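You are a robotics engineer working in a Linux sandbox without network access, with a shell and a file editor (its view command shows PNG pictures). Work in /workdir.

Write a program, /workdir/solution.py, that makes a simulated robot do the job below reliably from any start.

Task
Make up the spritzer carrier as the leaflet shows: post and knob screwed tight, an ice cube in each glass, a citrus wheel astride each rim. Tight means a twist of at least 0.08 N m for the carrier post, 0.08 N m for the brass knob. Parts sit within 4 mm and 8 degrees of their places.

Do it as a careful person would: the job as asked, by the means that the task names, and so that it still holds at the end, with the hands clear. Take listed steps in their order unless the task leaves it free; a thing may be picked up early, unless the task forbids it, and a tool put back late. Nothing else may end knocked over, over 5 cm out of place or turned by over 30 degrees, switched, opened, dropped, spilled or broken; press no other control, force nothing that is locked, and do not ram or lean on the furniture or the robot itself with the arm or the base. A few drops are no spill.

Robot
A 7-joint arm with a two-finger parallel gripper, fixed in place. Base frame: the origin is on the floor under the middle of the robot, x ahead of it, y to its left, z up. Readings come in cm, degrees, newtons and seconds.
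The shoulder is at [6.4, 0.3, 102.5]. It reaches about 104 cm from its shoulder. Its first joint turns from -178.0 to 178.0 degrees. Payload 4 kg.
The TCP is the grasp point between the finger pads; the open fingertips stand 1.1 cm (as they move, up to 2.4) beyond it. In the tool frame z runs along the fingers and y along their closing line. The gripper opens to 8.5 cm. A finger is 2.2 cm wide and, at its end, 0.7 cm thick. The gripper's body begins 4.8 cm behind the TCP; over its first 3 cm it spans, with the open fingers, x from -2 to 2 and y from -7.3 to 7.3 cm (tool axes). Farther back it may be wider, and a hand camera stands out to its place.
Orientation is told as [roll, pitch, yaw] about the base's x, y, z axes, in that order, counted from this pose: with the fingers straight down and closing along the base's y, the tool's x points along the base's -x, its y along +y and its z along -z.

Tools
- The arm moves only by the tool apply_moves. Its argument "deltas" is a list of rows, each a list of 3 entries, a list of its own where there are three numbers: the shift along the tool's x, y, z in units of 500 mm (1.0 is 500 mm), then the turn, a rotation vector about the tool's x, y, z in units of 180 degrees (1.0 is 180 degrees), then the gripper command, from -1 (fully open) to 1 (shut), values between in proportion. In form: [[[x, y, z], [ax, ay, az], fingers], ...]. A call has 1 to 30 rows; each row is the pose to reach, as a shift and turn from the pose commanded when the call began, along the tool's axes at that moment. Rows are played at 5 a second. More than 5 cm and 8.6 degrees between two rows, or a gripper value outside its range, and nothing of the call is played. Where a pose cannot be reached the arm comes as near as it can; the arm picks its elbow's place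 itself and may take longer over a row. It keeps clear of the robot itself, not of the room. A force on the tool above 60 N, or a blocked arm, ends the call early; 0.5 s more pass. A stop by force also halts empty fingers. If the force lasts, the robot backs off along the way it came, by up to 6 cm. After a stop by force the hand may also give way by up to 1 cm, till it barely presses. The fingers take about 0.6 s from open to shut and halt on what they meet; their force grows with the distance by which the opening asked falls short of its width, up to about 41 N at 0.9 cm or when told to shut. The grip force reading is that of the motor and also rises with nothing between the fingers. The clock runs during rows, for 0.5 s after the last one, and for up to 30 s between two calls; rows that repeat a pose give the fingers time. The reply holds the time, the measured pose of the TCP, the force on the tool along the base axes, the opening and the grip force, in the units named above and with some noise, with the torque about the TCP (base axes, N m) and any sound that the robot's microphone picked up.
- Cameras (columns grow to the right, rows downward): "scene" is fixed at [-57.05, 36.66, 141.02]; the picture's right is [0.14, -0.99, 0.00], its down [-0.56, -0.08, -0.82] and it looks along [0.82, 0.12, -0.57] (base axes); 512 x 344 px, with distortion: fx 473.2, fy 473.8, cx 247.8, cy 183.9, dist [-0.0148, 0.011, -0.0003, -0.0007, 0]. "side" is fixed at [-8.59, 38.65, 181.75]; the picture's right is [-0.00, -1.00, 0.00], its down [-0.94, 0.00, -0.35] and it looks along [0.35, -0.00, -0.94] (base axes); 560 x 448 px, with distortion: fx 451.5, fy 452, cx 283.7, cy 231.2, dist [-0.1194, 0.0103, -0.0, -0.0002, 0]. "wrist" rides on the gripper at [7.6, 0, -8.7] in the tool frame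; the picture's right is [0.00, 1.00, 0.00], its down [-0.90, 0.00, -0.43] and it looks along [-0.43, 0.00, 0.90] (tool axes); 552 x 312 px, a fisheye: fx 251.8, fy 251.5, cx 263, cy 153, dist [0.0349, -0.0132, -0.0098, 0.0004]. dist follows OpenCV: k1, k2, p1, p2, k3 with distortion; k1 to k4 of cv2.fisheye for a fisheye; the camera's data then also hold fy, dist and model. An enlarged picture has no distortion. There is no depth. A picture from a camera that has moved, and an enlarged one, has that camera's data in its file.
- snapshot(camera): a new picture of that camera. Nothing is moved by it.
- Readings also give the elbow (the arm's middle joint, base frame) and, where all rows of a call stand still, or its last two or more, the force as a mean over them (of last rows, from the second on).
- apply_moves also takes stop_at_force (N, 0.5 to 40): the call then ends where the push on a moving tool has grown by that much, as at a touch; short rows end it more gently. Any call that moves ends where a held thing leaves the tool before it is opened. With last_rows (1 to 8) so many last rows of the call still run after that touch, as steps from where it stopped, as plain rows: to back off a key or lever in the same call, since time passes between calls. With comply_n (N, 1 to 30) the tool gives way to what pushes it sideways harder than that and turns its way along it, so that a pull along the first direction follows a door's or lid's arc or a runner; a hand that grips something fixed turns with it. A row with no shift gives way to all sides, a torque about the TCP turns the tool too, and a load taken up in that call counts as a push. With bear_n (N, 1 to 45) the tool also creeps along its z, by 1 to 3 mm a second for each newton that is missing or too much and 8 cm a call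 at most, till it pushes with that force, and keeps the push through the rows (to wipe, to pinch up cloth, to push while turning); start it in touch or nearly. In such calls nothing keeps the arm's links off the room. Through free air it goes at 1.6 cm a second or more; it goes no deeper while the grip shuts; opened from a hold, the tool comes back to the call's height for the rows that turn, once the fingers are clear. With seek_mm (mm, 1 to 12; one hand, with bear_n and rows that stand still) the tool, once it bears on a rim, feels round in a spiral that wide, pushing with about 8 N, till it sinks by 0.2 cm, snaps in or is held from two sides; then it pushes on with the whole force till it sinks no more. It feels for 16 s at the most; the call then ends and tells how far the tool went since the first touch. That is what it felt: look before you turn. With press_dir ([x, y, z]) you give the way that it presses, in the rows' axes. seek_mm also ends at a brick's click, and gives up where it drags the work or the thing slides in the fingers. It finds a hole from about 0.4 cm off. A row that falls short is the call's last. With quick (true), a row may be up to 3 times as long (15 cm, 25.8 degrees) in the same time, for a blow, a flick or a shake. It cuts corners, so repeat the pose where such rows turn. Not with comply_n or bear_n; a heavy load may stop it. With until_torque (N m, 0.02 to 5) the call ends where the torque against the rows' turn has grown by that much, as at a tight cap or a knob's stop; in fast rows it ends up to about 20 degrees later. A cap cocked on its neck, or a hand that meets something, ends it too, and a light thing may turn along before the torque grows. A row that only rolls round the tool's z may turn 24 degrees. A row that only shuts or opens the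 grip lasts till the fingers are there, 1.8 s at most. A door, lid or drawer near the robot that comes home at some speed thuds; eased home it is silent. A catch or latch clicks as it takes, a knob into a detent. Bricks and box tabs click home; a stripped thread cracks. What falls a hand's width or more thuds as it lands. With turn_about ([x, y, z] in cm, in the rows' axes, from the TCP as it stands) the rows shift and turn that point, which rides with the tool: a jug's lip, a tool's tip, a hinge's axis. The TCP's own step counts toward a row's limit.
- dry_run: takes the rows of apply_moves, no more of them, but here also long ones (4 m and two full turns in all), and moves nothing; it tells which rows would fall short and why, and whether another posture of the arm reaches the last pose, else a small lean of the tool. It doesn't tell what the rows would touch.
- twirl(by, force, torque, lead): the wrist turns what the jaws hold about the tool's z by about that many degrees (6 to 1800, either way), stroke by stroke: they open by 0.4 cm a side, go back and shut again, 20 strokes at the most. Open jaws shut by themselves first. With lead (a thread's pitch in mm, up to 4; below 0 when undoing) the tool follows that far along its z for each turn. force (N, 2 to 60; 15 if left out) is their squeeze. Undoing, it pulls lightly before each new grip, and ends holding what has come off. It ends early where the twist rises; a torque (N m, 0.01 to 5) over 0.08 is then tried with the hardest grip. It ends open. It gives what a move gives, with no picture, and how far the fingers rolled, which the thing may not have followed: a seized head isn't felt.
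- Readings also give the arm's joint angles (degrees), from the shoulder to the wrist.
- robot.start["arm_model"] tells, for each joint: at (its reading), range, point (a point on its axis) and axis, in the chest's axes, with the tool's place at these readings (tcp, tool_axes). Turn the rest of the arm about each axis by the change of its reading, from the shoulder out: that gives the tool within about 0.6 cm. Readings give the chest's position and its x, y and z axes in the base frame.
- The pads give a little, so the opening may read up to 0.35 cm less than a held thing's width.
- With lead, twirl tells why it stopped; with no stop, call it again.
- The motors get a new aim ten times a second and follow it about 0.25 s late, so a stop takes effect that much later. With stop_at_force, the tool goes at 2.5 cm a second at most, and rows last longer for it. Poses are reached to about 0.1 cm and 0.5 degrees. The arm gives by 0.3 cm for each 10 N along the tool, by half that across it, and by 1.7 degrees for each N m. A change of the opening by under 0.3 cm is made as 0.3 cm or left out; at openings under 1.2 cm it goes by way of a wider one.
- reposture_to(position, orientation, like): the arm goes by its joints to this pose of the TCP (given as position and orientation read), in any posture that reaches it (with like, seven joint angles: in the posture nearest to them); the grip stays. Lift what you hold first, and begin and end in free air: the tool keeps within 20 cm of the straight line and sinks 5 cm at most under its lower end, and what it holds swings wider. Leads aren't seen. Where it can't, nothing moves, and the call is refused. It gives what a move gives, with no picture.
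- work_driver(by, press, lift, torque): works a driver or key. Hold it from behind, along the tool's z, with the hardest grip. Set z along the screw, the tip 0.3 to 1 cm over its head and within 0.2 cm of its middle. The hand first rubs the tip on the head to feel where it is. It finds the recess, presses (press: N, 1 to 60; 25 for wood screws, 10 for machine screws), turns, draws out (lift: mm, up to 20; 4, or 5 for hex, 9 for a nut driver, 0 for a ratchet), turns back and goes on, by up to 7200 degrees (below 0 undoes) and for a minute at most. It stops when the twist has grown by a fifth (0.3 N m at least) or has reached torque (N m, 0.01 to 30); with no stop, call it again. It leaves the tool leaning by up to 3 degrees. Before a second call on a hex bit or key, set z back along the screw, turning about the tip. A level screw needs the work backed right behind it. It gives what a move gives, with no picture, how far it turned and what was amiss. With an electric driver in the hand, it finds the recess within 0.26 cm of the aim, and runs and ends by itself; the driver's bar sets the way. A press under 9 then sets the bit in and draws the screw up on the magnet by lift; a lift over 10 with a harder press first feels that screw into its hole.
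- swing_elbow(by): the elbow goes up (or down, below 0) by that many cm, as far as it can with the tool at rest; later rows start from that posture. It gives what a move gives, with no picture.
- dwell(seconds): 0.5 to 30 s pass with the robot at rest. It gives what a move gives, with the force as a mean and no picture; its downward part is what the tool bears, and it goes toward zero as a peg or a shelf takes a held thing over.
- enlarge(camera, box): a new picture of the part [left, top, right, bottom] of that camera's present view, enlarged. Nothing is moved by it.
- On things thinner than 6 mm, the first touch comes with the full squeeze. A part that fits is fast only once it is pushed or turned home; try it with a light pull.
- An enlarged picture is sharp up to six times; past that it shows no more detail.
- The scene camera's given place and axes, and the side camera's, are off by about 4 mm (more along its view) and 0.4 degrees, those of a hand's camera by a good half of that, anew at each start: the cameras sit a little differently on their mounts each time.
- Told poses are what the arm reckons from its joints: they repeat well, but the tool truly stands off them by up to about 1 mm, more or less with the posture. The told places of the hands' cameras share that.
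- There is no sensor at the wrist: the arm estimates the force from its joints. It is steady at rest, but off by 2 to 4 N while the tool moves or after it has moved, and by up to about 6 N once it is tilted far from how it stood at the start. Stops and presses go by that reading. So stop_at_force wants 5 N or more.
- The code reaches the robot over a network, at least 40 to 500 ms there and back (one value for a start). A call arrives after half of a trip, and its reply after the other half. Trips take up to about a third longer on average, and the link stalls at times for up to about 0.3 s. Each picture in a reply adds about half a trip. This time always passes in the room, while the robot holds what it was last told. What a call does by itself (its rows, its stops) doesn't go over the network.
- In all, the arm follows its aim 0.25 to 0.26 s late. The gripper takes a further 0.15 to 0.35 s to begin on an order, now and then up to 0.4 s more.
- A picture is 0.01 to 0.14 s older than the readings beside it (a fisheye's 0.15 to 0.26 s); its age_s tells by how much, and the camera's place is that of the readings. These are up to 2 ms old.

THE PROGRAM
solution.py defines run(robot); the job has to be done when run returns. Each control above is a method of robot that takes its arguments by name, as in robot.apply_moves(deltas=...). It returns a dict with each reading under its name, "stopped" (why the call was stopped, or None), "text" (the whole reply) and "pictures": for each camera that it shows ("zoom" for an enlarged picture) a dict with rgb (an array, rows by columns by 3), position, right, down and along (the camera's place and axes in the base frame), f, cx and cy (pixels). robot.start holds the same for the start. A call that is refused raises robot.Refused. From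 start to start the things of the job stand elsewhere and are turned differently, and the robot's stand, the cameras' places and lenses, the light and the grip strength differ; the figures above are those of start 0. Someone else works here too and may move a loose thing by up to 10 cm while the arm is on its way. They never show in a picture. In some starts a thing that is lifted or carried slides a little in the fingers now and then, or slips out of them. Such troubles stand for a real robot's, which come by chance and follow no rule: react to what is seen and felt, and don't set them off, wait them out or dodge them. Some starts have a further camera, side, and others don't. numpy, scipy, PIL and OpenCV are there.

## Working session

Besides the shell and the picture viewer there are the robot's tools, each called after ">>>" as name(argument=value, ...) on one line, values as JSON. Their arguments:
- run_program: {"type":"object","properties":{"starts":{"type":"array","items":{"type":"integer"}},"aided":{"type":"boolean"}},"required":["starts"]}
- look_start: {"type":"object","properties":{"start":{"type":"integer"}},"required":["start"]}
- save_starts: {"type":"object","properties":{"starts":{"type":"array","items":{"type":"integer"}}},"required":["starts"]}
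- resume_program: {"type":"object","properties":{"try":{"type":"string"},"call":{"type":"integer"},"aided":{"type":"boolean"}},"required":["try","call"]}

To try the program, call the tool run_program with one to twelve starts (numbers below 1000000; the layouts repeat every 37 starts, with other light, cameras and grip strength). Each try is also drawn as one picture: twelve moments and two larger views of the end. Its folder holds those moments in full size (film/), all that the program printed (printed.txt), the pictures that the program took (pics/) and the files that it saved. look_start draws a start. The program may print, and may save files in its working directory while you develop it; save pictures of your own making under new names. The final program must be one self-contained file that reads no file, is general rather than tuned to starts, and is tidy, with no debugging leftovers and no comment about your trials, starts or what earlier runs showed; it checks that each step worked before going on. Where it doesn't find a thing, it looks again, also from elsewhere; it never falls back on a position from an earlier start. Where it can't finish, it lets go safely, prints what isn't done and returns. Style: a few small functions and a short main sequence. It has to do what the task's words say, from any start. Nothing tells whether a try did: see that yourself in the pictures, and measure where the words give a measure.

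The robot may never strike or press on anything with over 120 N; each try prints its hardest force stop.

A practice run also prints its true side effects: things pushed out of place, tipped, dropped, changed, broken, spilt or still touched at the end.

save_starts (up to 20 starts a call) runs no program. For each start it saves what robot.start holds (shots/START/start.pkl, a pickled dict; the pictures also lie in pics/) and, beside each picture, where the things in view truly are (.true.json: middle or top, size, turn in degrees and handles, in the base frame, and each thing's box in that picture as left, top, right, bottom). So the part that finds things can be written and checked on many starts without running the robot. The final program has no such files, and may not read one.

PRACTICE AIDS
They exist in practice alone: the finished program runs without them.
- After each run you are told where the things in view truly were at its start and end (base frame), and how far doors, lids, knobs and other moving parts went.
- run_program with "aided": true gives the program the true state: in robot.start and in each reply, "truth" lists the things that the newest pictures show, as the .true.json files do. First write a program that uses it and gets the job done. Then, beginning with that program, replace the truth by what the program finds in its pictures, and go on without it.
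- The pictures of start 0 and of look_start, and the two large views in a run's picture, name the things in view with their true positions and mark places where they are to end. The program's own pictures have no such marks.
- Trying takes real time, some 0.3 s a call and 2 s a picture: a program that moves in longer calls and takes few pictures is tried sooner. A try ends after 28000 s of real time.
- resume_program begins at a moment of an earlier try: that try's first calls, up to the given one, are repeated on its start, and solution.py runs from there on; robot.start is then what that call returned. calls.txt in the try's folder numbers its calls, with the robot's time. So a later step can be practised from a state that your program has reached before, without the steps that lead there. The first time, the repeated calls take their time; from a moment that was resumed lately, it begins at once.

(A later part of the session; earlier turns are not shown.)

>>> run_program(starts=[10,11,12,13,14,15,16,18,19,20])

```text
start 10: the program ran to its end; ended at 1946 s after 746 calls; force stops 0; side effects: none; picture: runs/094_start10/film.png
truly, at the start (base frame, cm): spritzer carrier middle [50.8, 37.3, 76.0], turned -46.0 degrees; spritzer glass middle [19.4, 58.1, 78.2], turned -54.0 degrees; berry ice cube middle [50.7, 14.2, 75.9], turned -64.0 degrees; lime wheel middle [66.1, 29.5, 76.9], turned 32.0 degrees; spritzer glass middle [22.7, 48.1, 78.2], turned -118.0 degrees; berry ice cube middle [53.9, 9.1, 75.9], turned -60.0 degrees; lemon wheel middle [68.8, 25.1, 76.9], turned 32.0 degrees; spritzer glass middle [34.4, 44.6, 78.2], turned 177.0 degrees; berry ice cube middle [55.8, 17.4, 75.9], turned -56.0 degrees; lime wheel middle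 [71.5, 20.6, 76.9], turned 32.0 degrees; spritzer glass middle [32.5, 58.2, 78.2], turned -149.0 degrees; berry ice cube middle [59.0, 12.3, 75.9], turned -52.0 degrees; lemon wheel middle [74.3, 16.2, 76.9], turned 32.0 degrees; carrier post middle [44.4, 59.7, 75.4], turned -44.0 degrees; brass knob middle [28.3, 39.0, 75.6], turned 49.0 degrees; ice dish middle [54.8, 13.3, 74.6], turned -58.0 degrees
truly, at the end (base frame, cm): spritzer carrier middle [50.8, 37.2, 76.0], turned -46.0 degrees; spritzer glass middle [50.7, 29.6, 79.4], turned 50.0 degrees; berry ice cube middle [50.7, 29.6, 77.5], turned -44.0 degrees; lime wheel middle [61.1, 37.0, 83.0], turned -2.0 degrees; spritzer glass middle [43.2, 37.4, 79.4], turned -164.0 degrees; berry ice cube middle [51.0, 44.9, 77.5], turned -136.0 degrees; lemon wheel middle [51.0, 47.6, 83.0], turned 89.0 degrees; spritzer glass middle [58.5, 37.0, 79.4], turned 128.0 degrees; berry ice cube middle [43.2, 37.5, 77.5], turned 43.0 degrees; lime wheel middle [40.5, 37.5, 83.0], turned -1.0 degrees; spritzer glass middle [50.9, 44.8, 79.4], turned -105.0 degrees; berry ice cube middle [58.3, 37.1, 77.5], turned 46.0 degrees; lemon wheel middle [50.6, 26.9, 83.0], turned -92.0 degrees; carrier post middle [50.8, 37.2, 83.6], turned -105.0 degrees; brass knob middle [50.8, 37.2, 91.0], turned 111.0 degrees; leaflet middle [68.4, 56.4, 87.3], turned -45.0 degrees
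14 done 1146 s  ['glass:sight the glass is no longer where it was', 'lemon wheel:line_up DROP wheel', 'lemon wheel:fill the wheel had to be laid flat', 'lime wheel:line_up DROP wheel', 'drag', 'lime wheel:fill the wheel had to be dragged out', 'drag', 'lime wheel:fill the wheel had to be dragged out', 'lime wheel:fill the wheel had to be laid flat', 'lime wheel:close_on the wheel is not in the fingers', 'lime wheel:close_on the wheel is not in the fingers'] c 0.09/0 c 0.05/3 c 0.13/3 c 0.05/-2 w 0.08/0 w 0.11/-0 w 0.05/-0 w 0.06/-0

start 11: the program ran to its end; ended at 1876 s after 804 calls; force stops 0; side effects: none; picture: runs/094_start11/film.png
truly, at the start (base frame, cm): spritzer carrier middle [42.2, 38.1, 76.0], turned -153.0 degrees; spritzer glass middle [28.7, 58.5, 78.2], turned 8.0 degrees; berry ice cube middle [48.4, 15.7, 75.9], turned -54.0 degrees; lime wheel middle [64.9, 35.0, 76.9], turned 16.0 degrees; spritzer glass middle [18.2, 45.4, 78.2], turned -162.0 degrees; berry ice cube middle [52.5, 11.2, 75.9], turned -50.0 degrees; lemon wheel middle [66.4, 30.0, 76.9], turned 16.0 degrees; spritzer glass middle [14.9, 70.7, 78.2], turned -147.0 degrees; berry ice cube middle [52.9, 19.7, 75.9], turned -46.0 degrees; lime wheel middle [67.8, 25.0, 76.9], turned 16.0 degrees; spritzer glass middle [8.2, 53.3, 78.2], turned -96.0 degrees; berry ice cube middle [56.9, 15.3, 75.9], turned -42.0 degrees; lemon wheel middle [69.3, 20.0, 76.9], turned 16.0 degrees; carrier post middle [41.6, 61.6, 75.4], turned 91.0 degrees; brass knob middle [35.6, 75.0, 75.6], turned -120.0 degrees; ice dish middle [52.7, 15.5, 74.6], turned -48.0 degrees
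truly, at the end (base frame, cm): spritzer carrier middle [35.8, 39.7, 76.0], turned -162.0 degrees; spritzer glass middle [29.1, 43.1, 79.4], turned 27.0 degrees; berry ice cube middle [29.0, 43.1, 77.5], turned -72.0 degrees; lime wheel middle [31.2, 30.5, 83.0], turned -117.0 degrees; spritzer glass middle [39.3, 46.5, 79.4], turned 125.0 degrees; berry ice cube middle [42.6, 36.2, 77.5], turned -73.0 degrees; lemon wheel middle [26.7, 44.4, 83.0], turned 153.0 degrees; spritzer glass middle [32.5, 32.9, 79.4], turned -144.0 degrees; berry ice cube middle [32.4, 32.8, 77.5], turned 18.0 degrees; lime wheel middle [40.6, 48.9, 83.0], turned 63.0 degrees; spritzer glass middle [42.6, 36.3, 79.4], turned 10.0 degrees; berry ice cube middle [39.3, 46.4, 77.5], turned -166.0 degrees; lemon wheel middle [45.1, 35.0, 83.0], turned -26.0 degrees; carrier post middle [35.8, 39.7, 83.6], turned 150.0 degrees; brass knob middle [35.8, 39.7, 91.0], turned -64.0 degrees
14 done 1151 s  ['post:track_carrier the carrier is no longer where it w', 'centre_ice', 'centre_ice', 'turn_ice', 'lime wheel:line_up DROP wheel', 'lime wheel:fill the wheel had to be laid flat', 'lime wheel:set_aside the thing has slipped from the fingers', 'lime wheel:fill the wheel had to be laid flat', 'lime wheel:line_up DROP wheel', 'lime wheel:set_aside the thing has slipped from the fingers'] c 0.06/-4 c 0.10/1 c 0.09/-0 c 0.15/-0 w 0.09/-0 w 0.04/-0 w 0.05/0 w 0.14/0

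start 12: the program ran to its end; ended at 1635 s after 671 calls; force stops 0; side effects: none; picture: runs/094_start12/film.png
truly, at the start (base frame, cm): spritzer carrier middle [27.3, 41.4, 76.0], turned 140.0 degrees; spritzer glass middle [46.4, 55.4, 78.2], turned -78.0 degrees; berry ice cube middle [40.9, 23.5, 75.9], turned -54.0 degrees; lime wheel middle [52.6, 43.9, 76.9], turned 33.0 degrees; spritzer glass middle [14.2, 55.5, 78.2], turned 149.0 degrees; berry ice cube middle [44.9, 19.0, 75.9], turned -50.0 degrees; lemon wheel middle [55.5, 39.5, 76.9], turned 33.0 degrees; spritzer glass middle [35.5, 65.6, 78.2], turned -127.0 degrees; berry ice cube middle [45.3, 27.5, 75.9], turned -46.0 degrees; lime wheel middle [58.3, 35.2, 76.9], turned 33.0 degrees; spritzer glass middle [36.2, 82.8, 78.2], turned 171.0 degrees; berry ice cube middle [49.3, 23.0, 75.9], turned -42.0 degrees; lemon wheel middle [61.2, 30.8, 76.9], turned 33.0 degrees; carrier post middle [21.8, 76.8, 75.4], turned -28.0 degrees; brass knob middle [38.6, 50.8, 75.6], turned 126.0 degrees; ice dish middle [45.1, 23.2, 74.6], turned -48.0 degrees
truly, at the end (base frame, cm): spritzer carrier middle [27.2, 41.4, 76.0], turned 135.0 degrees; spritzer glass middle [34.9, 41.5, 79.4], turned 47.0 degrees; berry ice cube middle [27.4, 33.9, 77.5], turned 40.0 degrees; lime wheel middle [17.0, 41.4, 83.0], turned -180.0 degrees; spritzer glass middle [27.2, 49.1, 79.4], turned -75.0 degrees; berry ice cube middle [19.6, 41.4, 77.5], turned -137.0 degrees; lemon wheel middle [27.2, 31.2, 83.0], turned -90.0 degrees; spritzer glass middle [19.6, 41.3, 79.4], turned -132.0 degrees; berry ice cube middle [34.9, 41.6, 77.5], turned -45.0 degrees; lime wheel middle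 [37.5, 41.5, 83.0], turned 0.0 degrees; spritzer glass middle [27.3, 33.8, 79.4], turned -139.0 degrees; berry ice cube middle [27.1, 49.2, 77.5], turned 43.0 degrees; lemon wheel middle [27.2, 51.7, 83.0], turned -89.0 degrees; carrier post middle [27.2, 41.4, 83.6], turned -64.0 degrees; brass knob middle [27.2, 41.4, 91.0], turned -140.0 degrees; ice dish middle [45.1, 23.2, 74.6], turned -48.0 degrees
14 done 977 s  ['centre_ice', 'lemon wheel:line_up DROP wheel', 'lemon wheel:fill the wheel had to be laid flat', 'lemon wheel:close_on the wheel is not in the fingers', 'lemon wheel:sight the wheel is no longer where it was', 'drag', 'lemon wheel:fill the wheel had to be dragged out', 'lemon wheel:sight the wheel is no longer where it was', 'lemon wheel:sight the wheel is no longer where it was', 'lime wheel:line_up DROP wheel'] c 0.09/-1 c 0.12/-5 c 0.13/1 c 0.16/-2 w 0.08/0 w 0.16/-0 w 0.03/-0 w 0.07/0

start 13: the program ran to its end; ended at 1336 s after 513 calls; force stops 0; side effects: none; picture: runs/094_start13/film.png
truly, at the start (base frame, cm): spritzer carrier middle [31.9, 43.7, 76.0], turned 118.0 degrees; spritzer glass middle [12.8, 53.1, 78.2], turned 94.0 degrees; berry ice cube middle [41.7, 21.7, 75.9], turned -48.0 degrees; lime wheel middle [51.9, 34.8, 76.9], turned 55.0 degrees; spritzer glass middle [2.2, 69.8, 78.2], turned -161.0 degrees; berry ice cube middle [46.2, 17.7, 75.9], turned -44.0 degrees; lemon wheel middle [56.2, 31.9, 76.9], turned 55.0 degrees; spritzer glass middle [41.1, 59.8, 78.2], turned 90.0 degrees; berry ice cube middle [45.7, 26.1, 75.9], turned -40.0 degrees; lime wheel middle [60.5, 28.9, 76.9], turned 55.0 degrees; spritzer glass middle [33.0, 70.4, 78.2], turned 31.0 degrees; berry ice cube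 middle [50.2, 22.1, 75.9], turned -36.0 degrees; lemon wheel middle [64.8, 25.9, 76.9], turned 55.0 degrees; carrier post middle [52.3, 49.2, 75.4], turned 53.0 degrees; brass knob middle [24.1, 84.2, 75.6], turned -46.0 degrees
truly, at the end (base frame, cm): spritzer carrier middle [31.8, 43.7, 76.0], turned 113.0 degrees; spritzer glass middle [34.7, 50.7, 79.4], turned 118.0 degrees; berry ice cube middle [29.0, 36.5, 77.5], turned -160.0 degrees; lime wheel middle [41.5, 39.8, 83.0], turned -22.0 degrees; spritzer glass middle [24.8, 46.4, 79.4], turned 27.0 degrees; berry ice cube middle [34.8, 50.8, 77.5], turned -66.0 degrees; lemon wheel middle [35.7, 53.3, 83.0], turned 68.0 degrees; spritzer glass middle [38.9, 40.9, 79.4], turned 143.0 degrees; berry ice cube middle [24.9, 46.2, 77.5], turned -66.0 degrees; lime wheel middle [22.4, 47.5, 83.0], turned 158.0 degrees; spritzer glass middle [28.9, 36.6, 79.4], turned 5.0 degrees; berry ice cube middle [39.0, 40.8, 77.5], turned 114.0 degrees; lemon wheel middle [28.0, 34.0, 83.0], turned 68.0 degrees; carrier post middle [31.8, 43.7, 83.6], turned 142.0 degrees; brass knob middle [31.8, 43.7, 91.0], turned 0.0 degrees
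14 done 819 s  ['turn_ice', 'lime wheel:line_up DROP wheel', 'lime wheel:fill the wheel had to be laid flat', 'lemon wheel:line_up DROP wheel'] c 0.41/2 c 0.12/-4 c 0.07/1 c 0.01/1 w 0.13/0 w 0.06/-0 w 0.05/0 w 0.09/0

start 14: the program ran to its end; ended at 1415 s after 523 calls; force stops 0; side effects: none; picture: runs/094_start14/film.png
truly, at the start (base frame, cm): spritzer carrier middle [43.0, 38.3, 76.0], turned -41.0 degrees; spritzer glass middle [18.8, 36.8, 78.2], turned -130.0 degrees; berry ice cube middle [48.9, 15.5, 75.9], turned -49.0 degrees; lime wheel middle [62.3, 32.8, 76.9], turned 31.0 degrees; spritzer glass middle [30.9, 27.4, 78.2], turned 97.0 degrees; berry ice cube middle [53.3, 11.4, 75.9], turned -45.0 degrees; lemon wheel middle [65.0, 28.3, 76.9], turned 31.0 degrees; spritzer glass middle [19.3, 74.1, 78.2], turned 152.0 degrees; berry ice cube middle [53.0, 19.9, 75.9], turned -41.0 degrees; lime wheel middle [67.7, 23.9, 76.9], turned 31.0 degrees; spritzer glass middle [6.1, 52.3, 78.2], turned 148.0 degrees; berry ice cube middle [57.4, 15.7, 75.9], turned -37.0 degrees; lemon wheel middle [70.4, 19.4, 76.9], turned 31.0 degrees; carrier post middle [29.4, 54.9, 75.4], turned -88.0 degrees; brass knob middle [10.3, 42.7, 75.6], turned -2.0 degrees; ice dish middle [53.2, 15.6, 74.6], turned -43.0 degrees
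truly, at the end (base frame, cm): spritzer carrier middle [43.0, 38.3, 76.0], turned -45.0 degrees; spritzer glass middle [50.6, 38.3, 79.4], turned 5.0 degrees; berry ice cube middle [35.4, 38.3, 77.5], turned 44.0 degrees; lime wheel middle [62.3, 32.7, 76.9], turned 31.0 degrees; spritzer glass middle [35.5, 38.3, 79.4], turned 143.0 degrees; berry ice cube middle [50.8, 38.2, 77.5], turned 135.0 degrees; lemon wheel middle [15.1, 55.4, 74.4], turned 135.0 degrees; spritzer glass middle [43.1, 30.8, 79.4], turned 156.0 degrees; berry ice cube middle [43.1, 30.6, 77.5], turned -134.0 degrees; lime wheel middle [67.7, 23.8, 76.9], turned 31.0 degrees; spritzer glass middle [43.1, 45.9, 79.4], turned -167.0 degrees; berry ice cube middle [43.0, 45.9, 77.5], turned -137.0 degrees; lemon wheel middle [70.4, 19.4, 76.9], turned 31.0 degrees; carrier post middle [43.0, 38.3, 83.6], turned -105.0 degrees; brass knob middle [43.0, 38.3, 91.0], turned 14.0 degrees
10 done 810 s  ['seek', 'centre_ice', 'lemon wheel:line_up DROP wheel', 'drag', 'lemon wheel:fill the wheel had to be dragged out', 'lemon wheel:fill the wheel had to be laid flat', 'lemon wheel:close_on the wheel is not in the fingers', 'lemon wheel:sight the wheel is no longer where it was', 'drag', 'lemon wheel:fill the wheel had to be dragged out', 'lemon wheel:close_on the wheel is not in the fingers', 'lemon wheel:sight the wheel is no longer where it was'] c 0.03/-1 c 0.08/1 c 0.15/-0 c 0.05/-2 w 0.00/0 w 0.00/0 w 0.00/0 w 0.04/0

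start 15: the program ran to its end; ended at 1498 s after 693 calls; force stops 0; side effects: none; picture: runs/094_start15/film.png
truly, at the start (base frame, cm): spritzer carrier middle [42.9, 44.5, 76.0], turned -3.0 degrees; spritzer glass middle [34.8, 25.8, 78.2], turned -127.0 degrees; berry ice cube middle [52.5, 18.3, 75.9], turned -33.0 degrees; lime wheel middle [62.3, 35.5, 76.9], turned 45.0 degrees; spritzer glass middle [14.1, 48.3, 78.2], turned -150.0 degrees; berry ice cube middle [57.9, 15.6, 75.9], turned -29.0 degrees; lemon wheel middle [66.0, 31.8, 76.9], turned 45.0 degrees; spritzer glass middle [23.0, 37.1, 78.2], turned 78.0 degrees; berry ice cube middle [55.3, 23.7, 75.9], turned -25.0 degrees; lime wheel middle [69.7, 28.1, 76.9], turned 45.0 degrees; spritzer glass middle [31.9, 66.3, 78.2], turned -125.0 degrees; berry ice cube middle [60.6, 21.0, 75.9], turned -21.0 degrees; lemon wheel middle [73.3, 24.4, 76.9], turned 45.0 degrees; carrier post middle [17.4, 65.0, 75.4], turned 114.0 degrees; brass knob middle [27.5, 59.7, 75.6], turned 123.0 degrees; ice dish middle [56.6, 19.7, 74.6], turned -27.0 degrees
truly, at the end (base frame, cm): spritzer carrier middle [42.9, 44.5, 76.0], turned -6.0 degrees; spritzer glass middle [47.8, 38.5, 79.4], turned -134.0 degrees; berry ice cube middle [38.4, 50.4, 77.5], turned -96.0 degrees; lime wheel middle [50.9, 51.0, 83.0], turned 39.0 degrees; spritzer glass middle [48.7, 49.3, 79.4], turned 27.0 degrees; lemon wheel middle [42.0, 46.7, 79.2], turned 51.0 degrees; spritzer glass middle [38.3, 50.4, 79.4], turned 162.0 degrees; berry ice cube middle [47.8, 38.5, 77.5], turned 173.0 degrees; lime wheel middle [69.7, 28.1, 76.9], turned 45.0 degrees; spritzer glass middle [37.0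, 39.8, 79.4], turned -86.0 degrees; berry ice cube middle [36.9, 39.8, 77.5], turned 88.0 degrees; lemon wheel middle [36.4, 52.5, 83.0], turned 128.0 degrees; carrier post middle [42.9, 44.5, 83.6], turned -166.0 degrees; brass knob middle [42.9, 44.5, 91.0], turned -151.0 degrees
12 done 964 s  ['centre_ice', 'centre_ice', 'lemon wheel:line_up DROP wheel', 'lemon wheel:fill no lemon wheel was found', 'lemon wheel:fill no lemon wheel was found', 'lemon wheel:fill no lemon wheel was found', 'lemon wheel:fill no lemon wheel was found', 'lemon wheel:fill no lemon wheel was found', 'lemon wheel:fill no lemon wheel was found', 'lemon wheel:fill no lemon wheel was found', 'lemon wheel:fill no lemon wheel was found'] c 0.15/5 c 0.10/0 c 0.02/-2 c 0.35/-0 w 0.00/-0 w 0.00/-0 w 0.10/-0 w 0.06/-1

start 16: the program ran to its end; ended at 1232 s after 489 calls; force stops 0; side effects: none; picture: runs/094_start16/film.png
truly, at the start (base frame, cm): spritzer carrier middle [41.1, 30.8, 76.0], turned -153.0 degrees; spritzer glass middle [14.9, 48.6, 78.2], turned 133.0 degrees; berry ice cube middle [52.7, 12.5, 75.9], turned -49.0 degrees; lime wheel middle [64.7, 25.1, 76.9], turned 64.0 degrees; spritzer glass middle [22.3, 69.8, 78.2], turned -48.0 degrees; berry ice cube middle [57.1, 8.4, 75.9], turned -45.0 degrees; lemon wheel middle [69.4, 22.8, 76.9], turned 64.0 degrees; spritzer glass middle [55.9, 43.0, 78.2], turned 151.0 degrees; berry ice cube middle [56.8, 16.9, 75.9], turned -41.0 degrees; lime wheel middle [74.1, 20.5, 76.9], turned 64.0 degrees; spritzer glass middle [29.2, 50.9, 78.2], turned -118.0 degrees; berry ice cube middle [61.2, 12.8, 75.9], turned -37.0 degrees; lemon wheel middle [78.7, 18.2, 76.9], turned 64.0 degrees; carrier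 post middle [42.6, 62.5, 75.4], turned 134.0 degrees; brass knob middle [44.1, 50.5, 75.6], turned 134.0 degrees; ice dish middle [56.9, 12.6, 74.6], turned -43.0 degrees
truly, at the end (base frame, cm): spritzer carrier middle [41.0, 30.6, 76.0], turned -156.0 degrees; spritzer glass middle [43.7, 37.8, 79.4], turned 167.0 degrees; berry ice cube middle [33.8, 33.2, 77.5], turned 24.0 degrees; lime wheel middle [44.6, 40.3, 83.0], turned -110.0 degrees; spritzer glass middle [38.2, 23.4, 79.4], turned -94.0 degrees; berry ice cube middle [48.1, 28.0, 77.5], turned -66.0 degrees; lemon wheel middle [50.7, 27.0, 83.0], turned 159.0 degrees; spritzer glass middle [33.9, 33.3, 79.4], turned -95.0 degrees; berry ice cube middle [38.3, 23.5, 77.5], turned 22.0 degrees; lime wheel middle [37.4, 20.8, 83.0], turned 69.0 degrees; spritzer glass middle [48.2, 28.0, 79.4], turned -5.0 degrees; berry ice cube middle [43.6, 37.9, 77.5], turned 24.0 degrees; lemon wheel middle [31.3, 34.2, 83.0], turned -20.0 degrees; carrier post middle [41.0, 30.6, 83.6], turned 166.0 degrees; brass knob middle [41.0, 30.6, 91.0], turned -109.0 degrees; ice dish middle [56.9, 12.6, 74.6], turned -43.0 degrees
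14 done 756 s  ['turn_ice', 'lime wheel:line_up DROP wheel', 'lemon wheel:line_up DROP wheel', 'lemon wheel:fill the wheel had to be laid flat'] c 0.23/0 c 0.15/0 c 0.02/-2 c 0.10/0 w 0.06/0 w 0.10/-0 w 0.16/-0 w 0.04/-0

start 18: the program ran to its end; ended at 1639 s after 671 calls; force stops 0; side effects: none; picture: runs/094_start18/film.png
truly, at the start (base frame, cm): spritzer carrier middle [28.9, 28.7, 76.0], turned -136.0 degrees; spritzer glass middle [27.7, 53.1, 78.2], turned 164.0 degrees; berry ice cube middle [39.8, 10.0, 75.9], turned -35.0 degrees; lime wheel middle [50.6, 26.7, 76.9], turned 51.0 degrees; spritzer glass middle [6.8, 44.6, 78.2], turned -165.0 degrees; berry ice cube middle [45.0, 7.1, 75.9], turned -31.0 degrees; lemon wheel middle [54.6, 23.4, 76.9], turned 51.0 degrees; spritzer glass middle [43.1, 40.3, 78.2], turned -139.0 degrees; berry ice cube middle [42.7, 15.2, 75.9], turned -27.0 degrees; lime wheel middle [58.6, 20.1, 76.9], turned 51.0 degrees; spritzer glass middle [8.5, 64.2, 78.2], turned -6.0 degrees; berry ice cube middle [48.0, 12.3, 75.9], turned -23.0 degrees; lemon wheel middle [62.7, 16.9, 76.9], turned 51.0 degrees; carrier post middle [19.1, 48.7, 75.4], turned -46.0 degrees; brass knob middle [15.8, 39.3, 75.6], turned -82.0 degrees; ice dish middle [43.9, 11.1, 74.6], turned -29.0 degrees
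truly, at the end (base frame, cm): spritzer carrier middle [33.7, 30.4, 76.0], turned -140.0 degrees; spritzer glass middle [26.1, 31.1, 79.4], turned 114.0 degrees; berry ice cube middle [33.0, 22.9, 77.5], turned 103.0 degrees; lime wheel middle [32.8, 20.2, 83.0], turned -95.0 degrees; spritzer glass middle [34.4, 38.1, 79.4], turned -126.0 degrees; berry ice cube middle [34.4, 38.0, 77.5], turned -50.0 degrees; lemon wheel middle [43.9, 29.6, 83.0], turned -6.0 degrees; spritzer glass middle [41.2, 29.8, 79.4], turned -98.0 degrees; berry ice cube middle [26.1, 31.1, 77.5], turned -50.0 degrees; lime wheel middle [34.5, 40.7, 83.0], turned 85.0 degrees; spritzer glass middle [33.0, 22.9, 79.4], turned -52.0 degrees; berry ice cube middle [41.3, 29.9, 77.5], turned -52.0 degrees; lemon wheel middle [23.5, 31.3, 83.0], turned 175.0 degrees; carrier post middle [33.7, 30.4, 83.6], turned -61.0 degrees; brass knob middle [33.7, 30.4, 91.0], turned 42.0 degrees; ice dish middle [43.9, 11.1, 74.6], turned -29.0 degrees
14 done 999 s  ['post:line_up the thing has slipped from the fingers', 'centre_ice', 'cube:line_up the thing has slipped from the fingers', 'centre_ice', 'turn_ice', 'lime wheel:line_up DROP wheel', 'lemon wheel:fill the thing has slipped from the fingers', 'lemon wheel:line_up DROP wheel', 'lime wheel:close_on the wheel is not in the fingers'] c 0.11/-3 c 0.04/1 c 0.03/-0 c 0.06/-1 w 0.04/-0 w 0.09/-0 w 0.05/0 w 0.16/-0

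start 19: the program ran to its end; ended at 1286 s after 514 calls; force stops 0; side effects: none; picture: runs/094_start19/film.png
truly, at the start (base frame, cm): spritzer carrier middle [44.0, 41.1, 76.0], turned 29.0 degrees; spritzer glass middle [36.4, 23.8, 78.2], turned 107.0 degrees; berry ice cube middle [51.3, 13.4, 75.9], turned -37.0 degrees; lime wheel middle [64.3, 26.7, 76.9], turned 54.0 degrees; spritzer glass middle [15.0, 60.1, 78.2], turned -56.0 degrees; berry ice cube middle [56.4, 10.4, 75.9], turned -33.0 degrees; lemon wheel middle [68.5, 23.7, 76.9], turned 54.0 degrees; spritzer glass middle [28.9, 51.4, 78.2], turned 86.0 degrees; berry ice cube middle [54.3, 18.6, 75.9], turned -29.0 degrees; lime wheel middle [72.7, 20.7, 76.9], turned 54.0 degrees; spritzer glass middle [22.8, 38.5, 78.2], turned -135.0 degrees; berry ice cube middle [59.5, 15.5, 75.9], turned -25.0 degrees; lemon wheel middle [76.9, 17.6, 76.9], turned 54.0 degrees; carrier post middle [44.3, 62.0, 75.4], turned -47.0 degrees; brass knob middle [32.9, 63.8, 75.6], turned -121.0 degrees; ice dish middle [55.4, 14.5, 74.6], turned -31.0 degrees
truly, at the end (base frame, cm): spritzer carrier middle [43.9, 41.1, 76.0], turned 20.0 degrees; spritzer glass middle [37.0, 44.4, 79.4], turned -142.0 degrees; berry ice cube middle [37.1, 44.3, 77.5], turned 25.0 degrees; lime wheel middle [48.2, 50.6, 83.0], turned -115.0 degrees; spritzer glass middle [40.8, 34.2, 79.4], turned 54.0 degrees; berry ice cube middle [50.9, 38.0, 77.5], turned -158.0 degrees; lemon wheel middle [53.4, 36.9, 83.0], turned -24.0 degrees; spritzer glass middle [47.1, 48.1, 79.4], turned 106.0 degrees; berry ice cube middle [40.9, 34.2, 77.5], turned -70.0 degrees; lime wheel middle [39.6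, 31.8, 83.0], turned 66.0 degrees; spritzer glass middle [50.9, 37.9, 79.4], turned 156.0 degrees; berry ice cube middle [47.2, 48.1, 77.5], turned -71.0 degrees; lemon wheel middle [34.5, 45.4, 83.0], turned -25.0 degrees; carrier post middle [43.9, 41.1, 83.6], turned -100.0 degrees; brass knob middle [43.9, 41.1, 91.0], turned -2.0 degrees; leaflet middle [63.6, 62.3, 87.3], turned -45.0 degrees
14 done 776 s  ['centre_ice', 'lime wheel:line_up DROP wheel', 'lemon wheel:line_up DROP wheel', 'lemon wheel:fill the wheel had to be laid flat'] c 0.02/-2 c 0.11/5 c 0.12/0 c 0.03/2 w 0.08/-0 w 0.03/-0 w 0.08/0 w 0.03/0

start 20: the program ran to its end; ended at 1745 s after 721 calls; force stops 0; side effects: none; picture: runs/094_start20/film.png
truly, at the start (base frame, cm): spritzer carrier middle [49.8, 42.3, 76.0], turned 45.0 degrees; spritzer glass middle [30.9, 45.5, 78.2], turned -164.0 degrees; berry ice cube middle [56.4, 15.3, 75.9], turned -86.0 degrees; lime wheel middle [68.7, 28.1, 76.9], turned 44.0 degrees; spritzer glass middle [34.2, 29.1, 78.2], turned -115.0 degrees; berry ice cube middle [57.5, 9.3, 75.9], turned -82.0 degrees; lemon wheel middle [72.3, 24.4, 76.9], turned 44.0 degrees; spritzer glass middle [35.6, 53.1, 78.2], turned 44.0 degrees; berry ice cube middle [62.3, 16.3, 75.9], turned -78.0 degrees; lime wheel middle [76.0, 20.7, 76.9], turned 44.0 degrees; spritzer glass middle [25.3, 65.1, 78.2], turned 137.0 degrees; berry ice cube middle [63.4, 10.4, 75.9], turned -74.0 degrees; lemon wheel middle [79.6, 16.9, 76.9], turned 44.0 degrees; carrier post middle [39.8, 62.9, 75.4], turned -80.0 degrees; brass knob middle [22.7, 39.2, 75.6], turned -92.0 degrees
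truly, at the end (base frame, cm): spritzer carrier middle [49.8, 42.4, 76.0], turned 45.0 degrees; spritzer glass middle [57.4, 42.4, 79.4], turned -119.0 degrees; berry ice cube middle [49.9, 50.1, 77.5], turned -135.0 degrees; lime wheel middle [49.9, 52.7, 83.0], turned 90.0 degrees; spritzer glass middle [49.9, 34.8, 79.4], turned 20.0 degrees; berry ice cube middle [57.5, 42.4, 77.5], turned -135.0 degrees; lemon wheel middle [60.1, 42.4, 83.0], turned 180.0 degrees; spritzer glass middle [49.9, 50.0, 79.4], turned -26.0 degrees; berry ice cube middle [42.2, 42.5, 77.5], turned 47.0 degrees; lime wheel middle [49.9, 32.0, 83.0], turned -90.0 degrees; spritzer glass middle [42.2, 42.4, 79.4], turned 76.0 degrees; berry ice cube middle [49.8, 34.9, 77.5], turned -46.0 degrees; lemon wheel middle [39.4, 42.4, 83.0], turned 0.0 degrees; carrier post middle [49.8, 42.4, 83.6], turned -39.0 degrees; brass knob middle [49.8, 42.4, 91.0], turned 32.0 degrees; leaflet middle [67.8, 57.9, 87.3], turned -45.0 degrees
14 done 1016 s  ['post:line_up the thing has slipped from the fingers', 'centre_ice', 'lemon wheel:line_up DROP wheel', 'lemon wheel:fill the wheel had to be laid flat', 'lemon wheel:sight the wheel is no longer where it was', 'lemon wheel:sight the wheel is no longer where it was', 'drag', 'lemon wheel:fill the wheel had to be dragged out', 'lemon wheel:sight the wheel is no longer where it was', 'lemon wheel:sight the wheel is no longer where it was', 'lime wheel:line_up DROP wheel'] c 0.17/-1 c 0.10/2 c 0.16/-2 c 0.04/-1 w 0.07/0 w 0.09/0 w 0.03/0 w 0.11/-1
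```

```bash
cd /workdir; ls; cat build.sh; wc -l src/*.py; cat src/g_job.py
```

```text
build.sh
final.py
pics
runs
shots
solution.py
src
start0
tmp
#!/bin/sh
cd /workdir; cat src/?_*.py > final.py
if [ "$1" = final ]; then cp final.py solution.py; else cat final.py tmp/dev.py $1 > solution.py; fi
python3 -c "exec(compile(open('solution.py').read(),'s','exec'))" && wc -l final.py
  103 src/a_geom.py
   57 src/b_shapes.py
  299 src/c_vision.py
  320 src/d_plan.py
  123 src/e_arm.py
  317 src/f_scene.py
  416 src/g_job.py
 1635 total


# ---------------------------------------------------------------- the job

# A full squeeze would dent the ice, and inside a glass the fingers have little room to open.
ICE_GRIP, ICE_RELEASE = 2.38, 3.0
# How far above its place a thing first meets it, how low it is brought, and below what height it is seated.
Entry = namedtuple("Entry", "meets lowest seated")
ENTRY = {"post": Entry(CARRIER_STUD, 0.1, 0.72), "knob": Entry(POST_STUD, 0.5, 1.3),
         "glass": Entry(DECK - POCKET_FLOOR, -0.2, 0.6), "cube": Entry(GLASS_HEIGHT - GLASS_FLOOR, 5.25, 6.1),
         "wheel": Entry(3.1, 0.05, 0.6)}
PATIENCE = 8


class Job:
    def __init__(self, robot):
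        self.arm = Arm(robot)
        self.scene = Scene(self.arm)
        self.held, self.grasp, self.in_hand = None, None, None
        self.ice_tilt = 10.5

    # -- choosing

    def goal(self, place):
        """The pose in which the thing is let go."""
        return raised(self.scene.target(place), ENTRY["cube"].lowest * (place.kind == "cube"))

    def space_for(self, thing, place):
        """The obstacles to a thing's move: all but the thing, what it rests on and the glass that takes it."""
        support = not thing.is_stray and SUPPORTS.get(thing.kind)
        goal = self.goal(place)[:2, 3]
        return self.scene.space(lambda other: other is thing or other.kind == support or (
            thing.kind in SUPPORTS and other.kind == "glass" and norm(other.pose[:2, 3] - goal) < 4))

    def plan(self, thing, source, place):
        """A fallen wheel whose slot cannot be seen is first let go in the open, so that it topples onto a face."""
        if thing.hides_slot:
            space = self.scene.space(lambda other: other is thing)
            return plan_shift(space, "wheel", source, self.scene.area, leaning_wheel(40).rest, lambda spot: True)
        return plan_move(self.space_for(thing, place), thing.kind, source, self.goal(place), self.scene.area)

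    def choose(self, place):
        """The loose thing that is easiest to bring to the place, strays first, and the plan for it."""
        things = [thing for thing in self.scene.loose if (thing.kind, thing.flavour) == (place.kind, place.flavour)]
        if not things:
            raise Trouble(f"no {place.name} was found")
        things, best = [thing for thing in things if thing.is_stray] or things, (None, NO_PLAN)
        for thing in sorted(things, key=lambda thing: abs(norm(thing.middle - self.arm.shoulder) - 55)):
            best = min(best, (thing, self.plan(thing, thing.pose, place)), key=lambda item: item[1].cost)
            if best[1].cost < 0.5:
                break
        return best if best[0] else self.make_room(things[0], place)

    def make_room(self, wanted, place):
        """A plan that shifts a thing which is hard to get at, or else one of its neighbours."""
        def suits(spot):
            if thing is wanted:
                return self.plan(wanted, spot, place).grasp
            return norm(spot[:3, 3] - wanted.middle) > 20

        for thing in sorted(self.scene.loose, key=lambda thing: norm(thing.middle - wanted.middle)):
            if norm(thing.middle - wanted.middle) < 18 and any(thing.look is look for look in ON_TABLE[thing.kind]):
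                space = self.scene.space(lambda other: other is thing)
                plan = plan_shift(space, thing.kind, thing.pose, self.scene.area, thing.look.rest, suits)
                if plan.grasp:
                    return thing, plan
        return wanted, NO_PLAN

    # -- taking

    def close_on(self, thing, plan):
        arm, grasp = self.arm, plan.grasp
        thing.pose, arm.gap = plan.source, OPEN
        arm.travel(arm.lifted(thing.pose @ grasp.tool @ shift(z=-STAND_OFF), 0), self.scene.space())
        self.scene.sight(thing)
        arm.gap = grasp.loose
        arm.move(arm.lifted(thing.pose @ grasp.tool @ shift(z=-STAND_OFF + 1.5), 0))
        if arm.feel(thing.pose @ grasp.tool) > 0.4:
            raise Trouble(f"something is in the way of the {thing.kind}")
        self.held, self.grasp, self.in_hand = thing, grasp, inv(arm.at) @ thing.pose
        self.in_hand[1, 3] = inv(grasp.tool)[1, 3]
        try:
            arm.pinch(ICE_GRIP if thing.kind == "cube" else 0)
            self.check_grip()
        except Trouble:
            self.let_go()
            raise
        self.scene.loose = [other for other in self.scene.loose if other is not thing]
        arm.load = apply(self.in_hand, SKINS[thing.kind])

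    def drag(self, thing):
        """Draw a thing out into the open, with the shut fingers resting on its top."""
        arm = self.arm
        tool, step = plan_drag(self.scene.space(lambda other: other is thing), thing, self.scene.area)
        arm.gap, thing.tries = 0, 0
        arm.travel(arm.lifted(tool, 3), self.scene.space())
        arm.feel(raised(tool, -0.4), 0.3)
        pressed = raised(arm.aim, -0.25)
        arm.play([pressed, shift(*step) @ pressed], 0.5, stop_at_force=20)

    def take(self, thing, plan):
        """Pick a thing up. One that has fallen to where no grasp fits, or works, is dragged out instead."""
        thing.tries += 1
        if thing.is_stray and (thing.tries > 2 or not plan.grasp):
            self.drag(thing)
            raise Trouble(f"the {thing.kind} had to be dragged out")
        if not plan.grasp:
            raise Trouble(f"the {thing.kind} is out of reach")
        self.close_on(thing, plan)
        thing.tries = 0
        self.lift()

    def lift(self):
        self.arm.follow([self.arm.lifted(self.arm.aim, h) for h in np.arange(0.5, 5, 0.75)])
        self.check_grip()

    def holding(self):
        return self.held and self.arm.reply["finger_gap"] > 0.4 and self.arm.reply["grasp_force"] > 1.0

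    def check_grip(self):
        if not (self.holding() and -0.45 < self.arm.reply["finger_gap"] - self.grasp.width < 0.3):
            raise Trouble(f"the {self.held.kind} is not in the fingers")

    def measure_held(self, view):
        """See how the thing lies in the fingers now, as it may have slid down or tilted."""
        arm, kind = self.arm, self.held.kind
        pinch = apply(arm.at, [0, 0, finger_tip(self.grasp.width) - self.grasp.bite])
        pivot = shift(*pinch) @ turn("z", bearing(arm.at[:, 1]) - 90)
        spread = {"post": (0.12, 0.03, 0.5, 0.2, 1, 0.2), "glass": (0.1, 0.03, 0.5, 0.2, 1.5, 0.2)
                  }.get(kind, (0.06, 0.03, 0.4, 0.2, 0.5, 0.2))
        pose, share = None, 0.0
        for sunk in (0, 0.6, 1.2, 1.8, 2.6):
            found = fit(OUTLINES[kind], [view], raised(arm.at @ self.in_hand, -sunk), spread, 0.6, pivot)
            if found[1] > share + 0.1:
                pose, share = found
        if share < LIKELY:
            raise Trouble(f"the {kind} has slid in the fingers")
        self.in_hand = inv(arm.at) @ pose
        arm.load = apply(self.in_hand, SKINS[kind])

    # -- putting down

    def tool_for(self, pose):
        return pose @ inv(self.in_hand)

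    def held_parts(self):
        return [apply(self.arm.at @ self.in_hand, part) for part in SHAPES[self.held.kind]]

    def let_go(self, gap=None):
        self.arm.grip(gap or self.grasp.loose)
        self.held, self.arm.load = None, None

    def withdraw(self):
        self.arm.play([self.arm.lifted(self.arm.aim, h) for h in (0.5, 1.5, 3, 5, 7, 9, 9)])

    def set_aside(self, pose):
        """Put the held thing down, by feel alone if its lie in the fingers cannot be seen."""
        arm, thing = self.arm, self.held
        arm.travel(arm.lifted(self.tool_for(pose), 5), self.scene.space())
        with suppress(Trouble):
            self.measure_held(self.look_at_held())
        arm.feel(self.tool_for(raised(pose, -0.15)), 0.3)
        self.let_go()
        thing.pose = pose
        self.scene.loose.append(thing)
        self.withdraw()

    def look_at_held(self):
        return self.scene.look(np.vstack(self.held_parts()))

    def line_up(self, place, spin):
        """Bring the held thing just over its place, by what the camera sees of both."""
        arm, scene, kind = self.arm, self.scene, place.kind

        def over(height):
            return self.tool_for(raised(scene.target(place) @ spin, ENTRY[kind].meets + height))

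        arm.travel(over(3.5), scene.space())
        self.check_grip()
        scene.track_carrier([arm.picture(scene.carrier.points)], self.held_parts(), slack=0.5)
        if kind in STUDS:
            view = scene.look(np.vstack(self.held_parts() + [apply(scene.carrier.pose, STUDS[kind])]))
            self.measure_held(view)
            stud = Outline([STUDS[kind]], "yellow", 0.6)
            pose, share = fit([stud], [view], scene.carrier.pose, (0.1, 0.1, 0, 0, 0, 0), 0.3)
            if share > LIKELY:
                scene.carrier.pose = pose
        else:
            self.measure_held(self.look_at_held())
        arm.move(over(0.6), 1.0)

    def lower(self, place, spin):
        """Lower the held thing till it rests, feeling for the way in if need be; tells whether it is seated."""
        target, entry = self.scene.target(place) @ spin, ENTRY[place.kind]

        def seated():
            return (self.arm.at @ self.in_hand)[2, 3] - target[2, 3] < entry.seated

        self.arm.feel(self.tool_for(raised(target, entry.lowest)), 0.2)
        if place.kind in ("post", "glass") and not seated():
            self.arm.seek()
        return seated()

    def put(self, place, spin):
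        """Put the held thing into its place; the knob is turned a little, till its thread has taken."""
        arm, kind = self.arm, place.kind
        if kind == "knob":
            spin = inv(self.scene.target(place)) @ self.wound_up(self.scene.target(place))
        for _ in range(3):
            self.line_up(place, spin)
            if self.lower(place, spin):
                break
        else:
            raise Trouble(f"the {kind} does not go into its place")
        if kind == "knob":
            arm.play([arm.aim @ turn("z", angle) for angle in (90, 180)], bear_n=5)
        self.let_go({"post": FROM_ABOVE["post"].loose, "cube": ICE_RELEASE}.get(kind))
        place.filled = True
        self.withdraw()

    # -- screwing

    def wound_up(self, pose):
        """The pose turned so that the wrist, holding the thing from above, has room for a long stroke."""
        return shift(*pose[:3, 3]) @ turn("z", bearing(pose[:3, 3] - self.arm.shoulder) + 80)

    def screw(self, place):
        arm, grasp = self.arm, FROM_ABOVE[place.kind]
        tool = self.wound_up(raised(self.scene.target(place), ENTRY[place.kind].meets / 3)) @ grasp.tool
        arm.gap = grasp.loose
        arm.travel(raised(tool, 6), self.scene.space())
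        if arm.feel(tool) > 0.4:
            raise Trouble(f"the {place.kind} does not stand on its stud")
        for _ in range(6):
            place.done = arm.twirl()
            if place.done:
                return self.withdraw()
            arm.follow(arm.between(arm.aim, self.wound_up(arm.at) @ hand(0)))
            arm.raise_elbow()
        raise Trouble(f"the {place.kind} does not get tight")

    # -- correcting

    def space_round(self, glass):
        return self.scene.space(lambda other: norm(other.pose[:2, 3] - glass[:2, 3]) < 4)

    def handle_glass(self, glass, grasps, motions):
        """Grip a placed glass so that the first possible of the motions can follow; returns that motion."""
        space = self.space_round(glass)
        for motion in motions:
            if (plan := plan_handling(space, glass, grasps, motion)).grasp:
                self.close_on(Thing("glass", glass, LOOKS["glass"]), plan)
                return motion
        raise Trouble("the glass is out of reach")

    def turn_ice(self, place):
        """Turn the glass in its pocket, as far as there is room, till the cube is square with the carrier."""
        glass = self.scene.target(self.scene.seat(place))

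        def turning(angle, tool):
            return [glass @ turn("z", share * angle) @ inv(glass) @ tool for share in (0.5, 1)]

        twist = -difference(glass, place.seen)[5]
        motion = self.handle_glass(glass, GRASPS["glass"][:4], [partial(turning, twist / n) for n in (1, 2, 3, 6)])
        self.arm.follow(motion(self.arm.aim))
        self.let_go()
        self.withdraw()

    def jerking(self, tool, slide):
        """Poses from the tool's on that tilt the held glass almost till its ice slides that way, and jerk it."""
        hinge = shift(*tool[:3, 3]) @ turn("z", bearing(slide))
        steps = [(share, 0) for share in (0, 0.35, 0.65, 0.85, 0.95, 1, 1)]
        steps += [(1, 1.0), (1, 0), (1, 0)] * int(np.clip(round(norm(slide) / 0.2), 1, 3))
        steps += [(share, 0) for share in (0.8, 0.4, 0, 0)]
        return [hinge @ shift(jerk) @ turn("y", share * self.ice_tilt) @ inv(hinge) @ tool for share, jerk in steps]

    def coax_ice(self, slide, yaw, space):
        """Jerk the held glass, a little at a time, till its ice is seen in the middle or it slides in the fingers."""
        arm, hover = self.arm, self.arm.aim
        self.measure_held(self.look_at_held())
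        for _ in range(20):
            poses = self.jerking(hover, slide)
            if not near(self.in_hand, inv(self.grasp.tool), 1.0, 5) or space.cost(poses, self.grasp.width) == np.inf:
                return
            arm.follow(poses)
            view = self.look_at_held()
            self.measure_held(view)
            floor = arm.at @ self.in_hand @ shift(z=GLASS_FLOOR)
            if (ice := find_held_ice(view, floor, yaw)) is None:
                return
            before, slide, yaw = slide, (floor - ice)[:3, 3], bearing(ice[:, 0])
            moved = (before - slide) @ before / norm(before)
            self.ice_tilt = np.clip(self.ice_tilt + 3 * np.clip(0.1 - moved, -0.3, 0.1), 9, 13)
            if norm(slide) < 0.14:
                return

    def centre_ice(self, place):
        """Lift the glass and shake its ice to the middle: over its pocket, or else over a free spot of the table."""
        arm, scene, seat = self.arm, self.scene, self.scene.seat(place)
        glass, slide = scene.target(seat), (scene.target(place) - place.seen)[:3, 3]
        space = self.space_round(glass)

        def shaking(spot, tool):
            return self.jerking(arm.lifted(shift(*(spot - glass)[:3, 3]) @ tool, 5.1), slide)

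        spots = chain([glass], islice(free_spots(space, "glass", scene.area, shift(), (0,)), 4))
        motion = self.handle_glass(glass, LOOKING_IN, (partial(shaking, spot) for spot in spots))
        hover, spin = motion(arm.aim)[0], bearing((inv(glass) @ self.held.pose)[:, 0])
        self.lift()
        arm.travel(hover, scene.space())
        with suppress(Trouble):
            self.coax_ice(slide, bearing(place.seen[:, 0]), space)
        self.put(seat, turn("z", spin))

    def reseat(self, place):
        thing, place.filled = Thing(place.kind, place.seen, LOOKS[place.kind]), False
        thing.flavour = place.flavour
        self.carry(thing, self.plan(thing, thing.pose, place), place)

    def correct(self, place):
        """Put right a thing that does not sit true; ice may bounce as it lands in its glass."""
        place.corrections += 1
        off = difference(self.scene.target(place), place.seen)
        if place.kind != "cube":
            self.reseat(place)
        elif norm(off[:3]) < TRUE_ENOUGH:
            self.turn_ice(place)
        else:
            self.centre_ice(place)

    # -- one step

    def carry(self, thing, plan, place):
        """Take the thing to its place, or to the spot on the way there that the plan names."""
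        goal = self.goal(place)
        self.take(thing, plan)
        spin = inv(goal) @ plan.target
        if norm(spin[:3, 3]) < 0.01:
            self.put(place, spin)
        else:
            self.set_aside(plan.target)
            thing.look = min(ON_TABLE[thing.kind], key=lambda look: abs(look.rest[2, 2] - thing.pose[2, 2]))
        if thing.hides_slot:
            raise Trouble("the wheel had to be laid flat")

    def bring(self, place):
        for _ in range(6):
            self.carry(*self.choose(place), place)
            if place.filled:
                return
        raise Trouble(f"the {place.name} could not be brought within reach")

    def check(self, place):
        self.scene.inspect([other for other in self.scene.places if other.pocket == place.pocket])
        if not place.filled:
            raise Trouble(f"the {place.name} is not in its place")

    def fill(self, place):
        self.scene.begun.add(place.kind)
        for _ in range(8):
            if not place.filled:
                self.bring(place)
            elif place.kind in STUDS:
                self.screw(place)
            else:
                self.correct(place)
            self.check(place)
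            if place.done:
                return
        raise Trouble(f"the {place.name} does not sit true")

    def next_place(self):
        """The leaflet's order; within a step the far side of the carrier comes first."""
        def rank(place):
            return list(ENTRY).index(place.kind), -norm(self.scene.target(place)[:3, 3] - self.arm.shoulder)

        return min(self.scene.undone(), key=rank)

    def recover(self):
        """Get clear after a trouble. What is still held goes back to where it came from, or else straight down."""
        arm, troubles = self.arm, (Trouble, self.arm.robot.Refused)
        with suppress(*troubles):
            self.withdraw()
        with suppress(*troubles):
            if self.holding():
                self.set_aside(self.held.pose)
        with suppress(*troubles):
            if self.holding():
                arm.feel(raised(arm.aim, TABLE - lowest(arm.aim, arm.gap, arm.load)))
                self.let_go()
                self.withdraw()
        with suppress(*troubles):
            self.held, arm.load = None, None
            arm.grip(OPEN)

    def stand_clear(self):
        with suppress(Trouble, self.arm.robot.Refused):
            self.arm.play(self.arm.column(self.arm.aim, max(SURVEY_HEIGHT - self.arm.aim[2, 3], 0)))


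def run(robot):
    job, setbacks = Job(robot), Counter()
    scene = job.scene
    while scene.undone() and setbacks[len(scene.undone())] < PATIENCE:
        try:
            scene.survey()
            while scene.undone():
                job.fill(job.next_place())
            scene.inspect(scene.places)
        except (Trouble, robot.Refused) as trouble:
            print(f"Looking again: {trouble}.")
            job.recover()
        setbacks[len(scene.undone())] += 1
    job.stand_clear()
    undone = ", ".join(place.name for place in scene.undone())
    print(f"Not done: {undone}." if undone else "The carrier is made up.")
```

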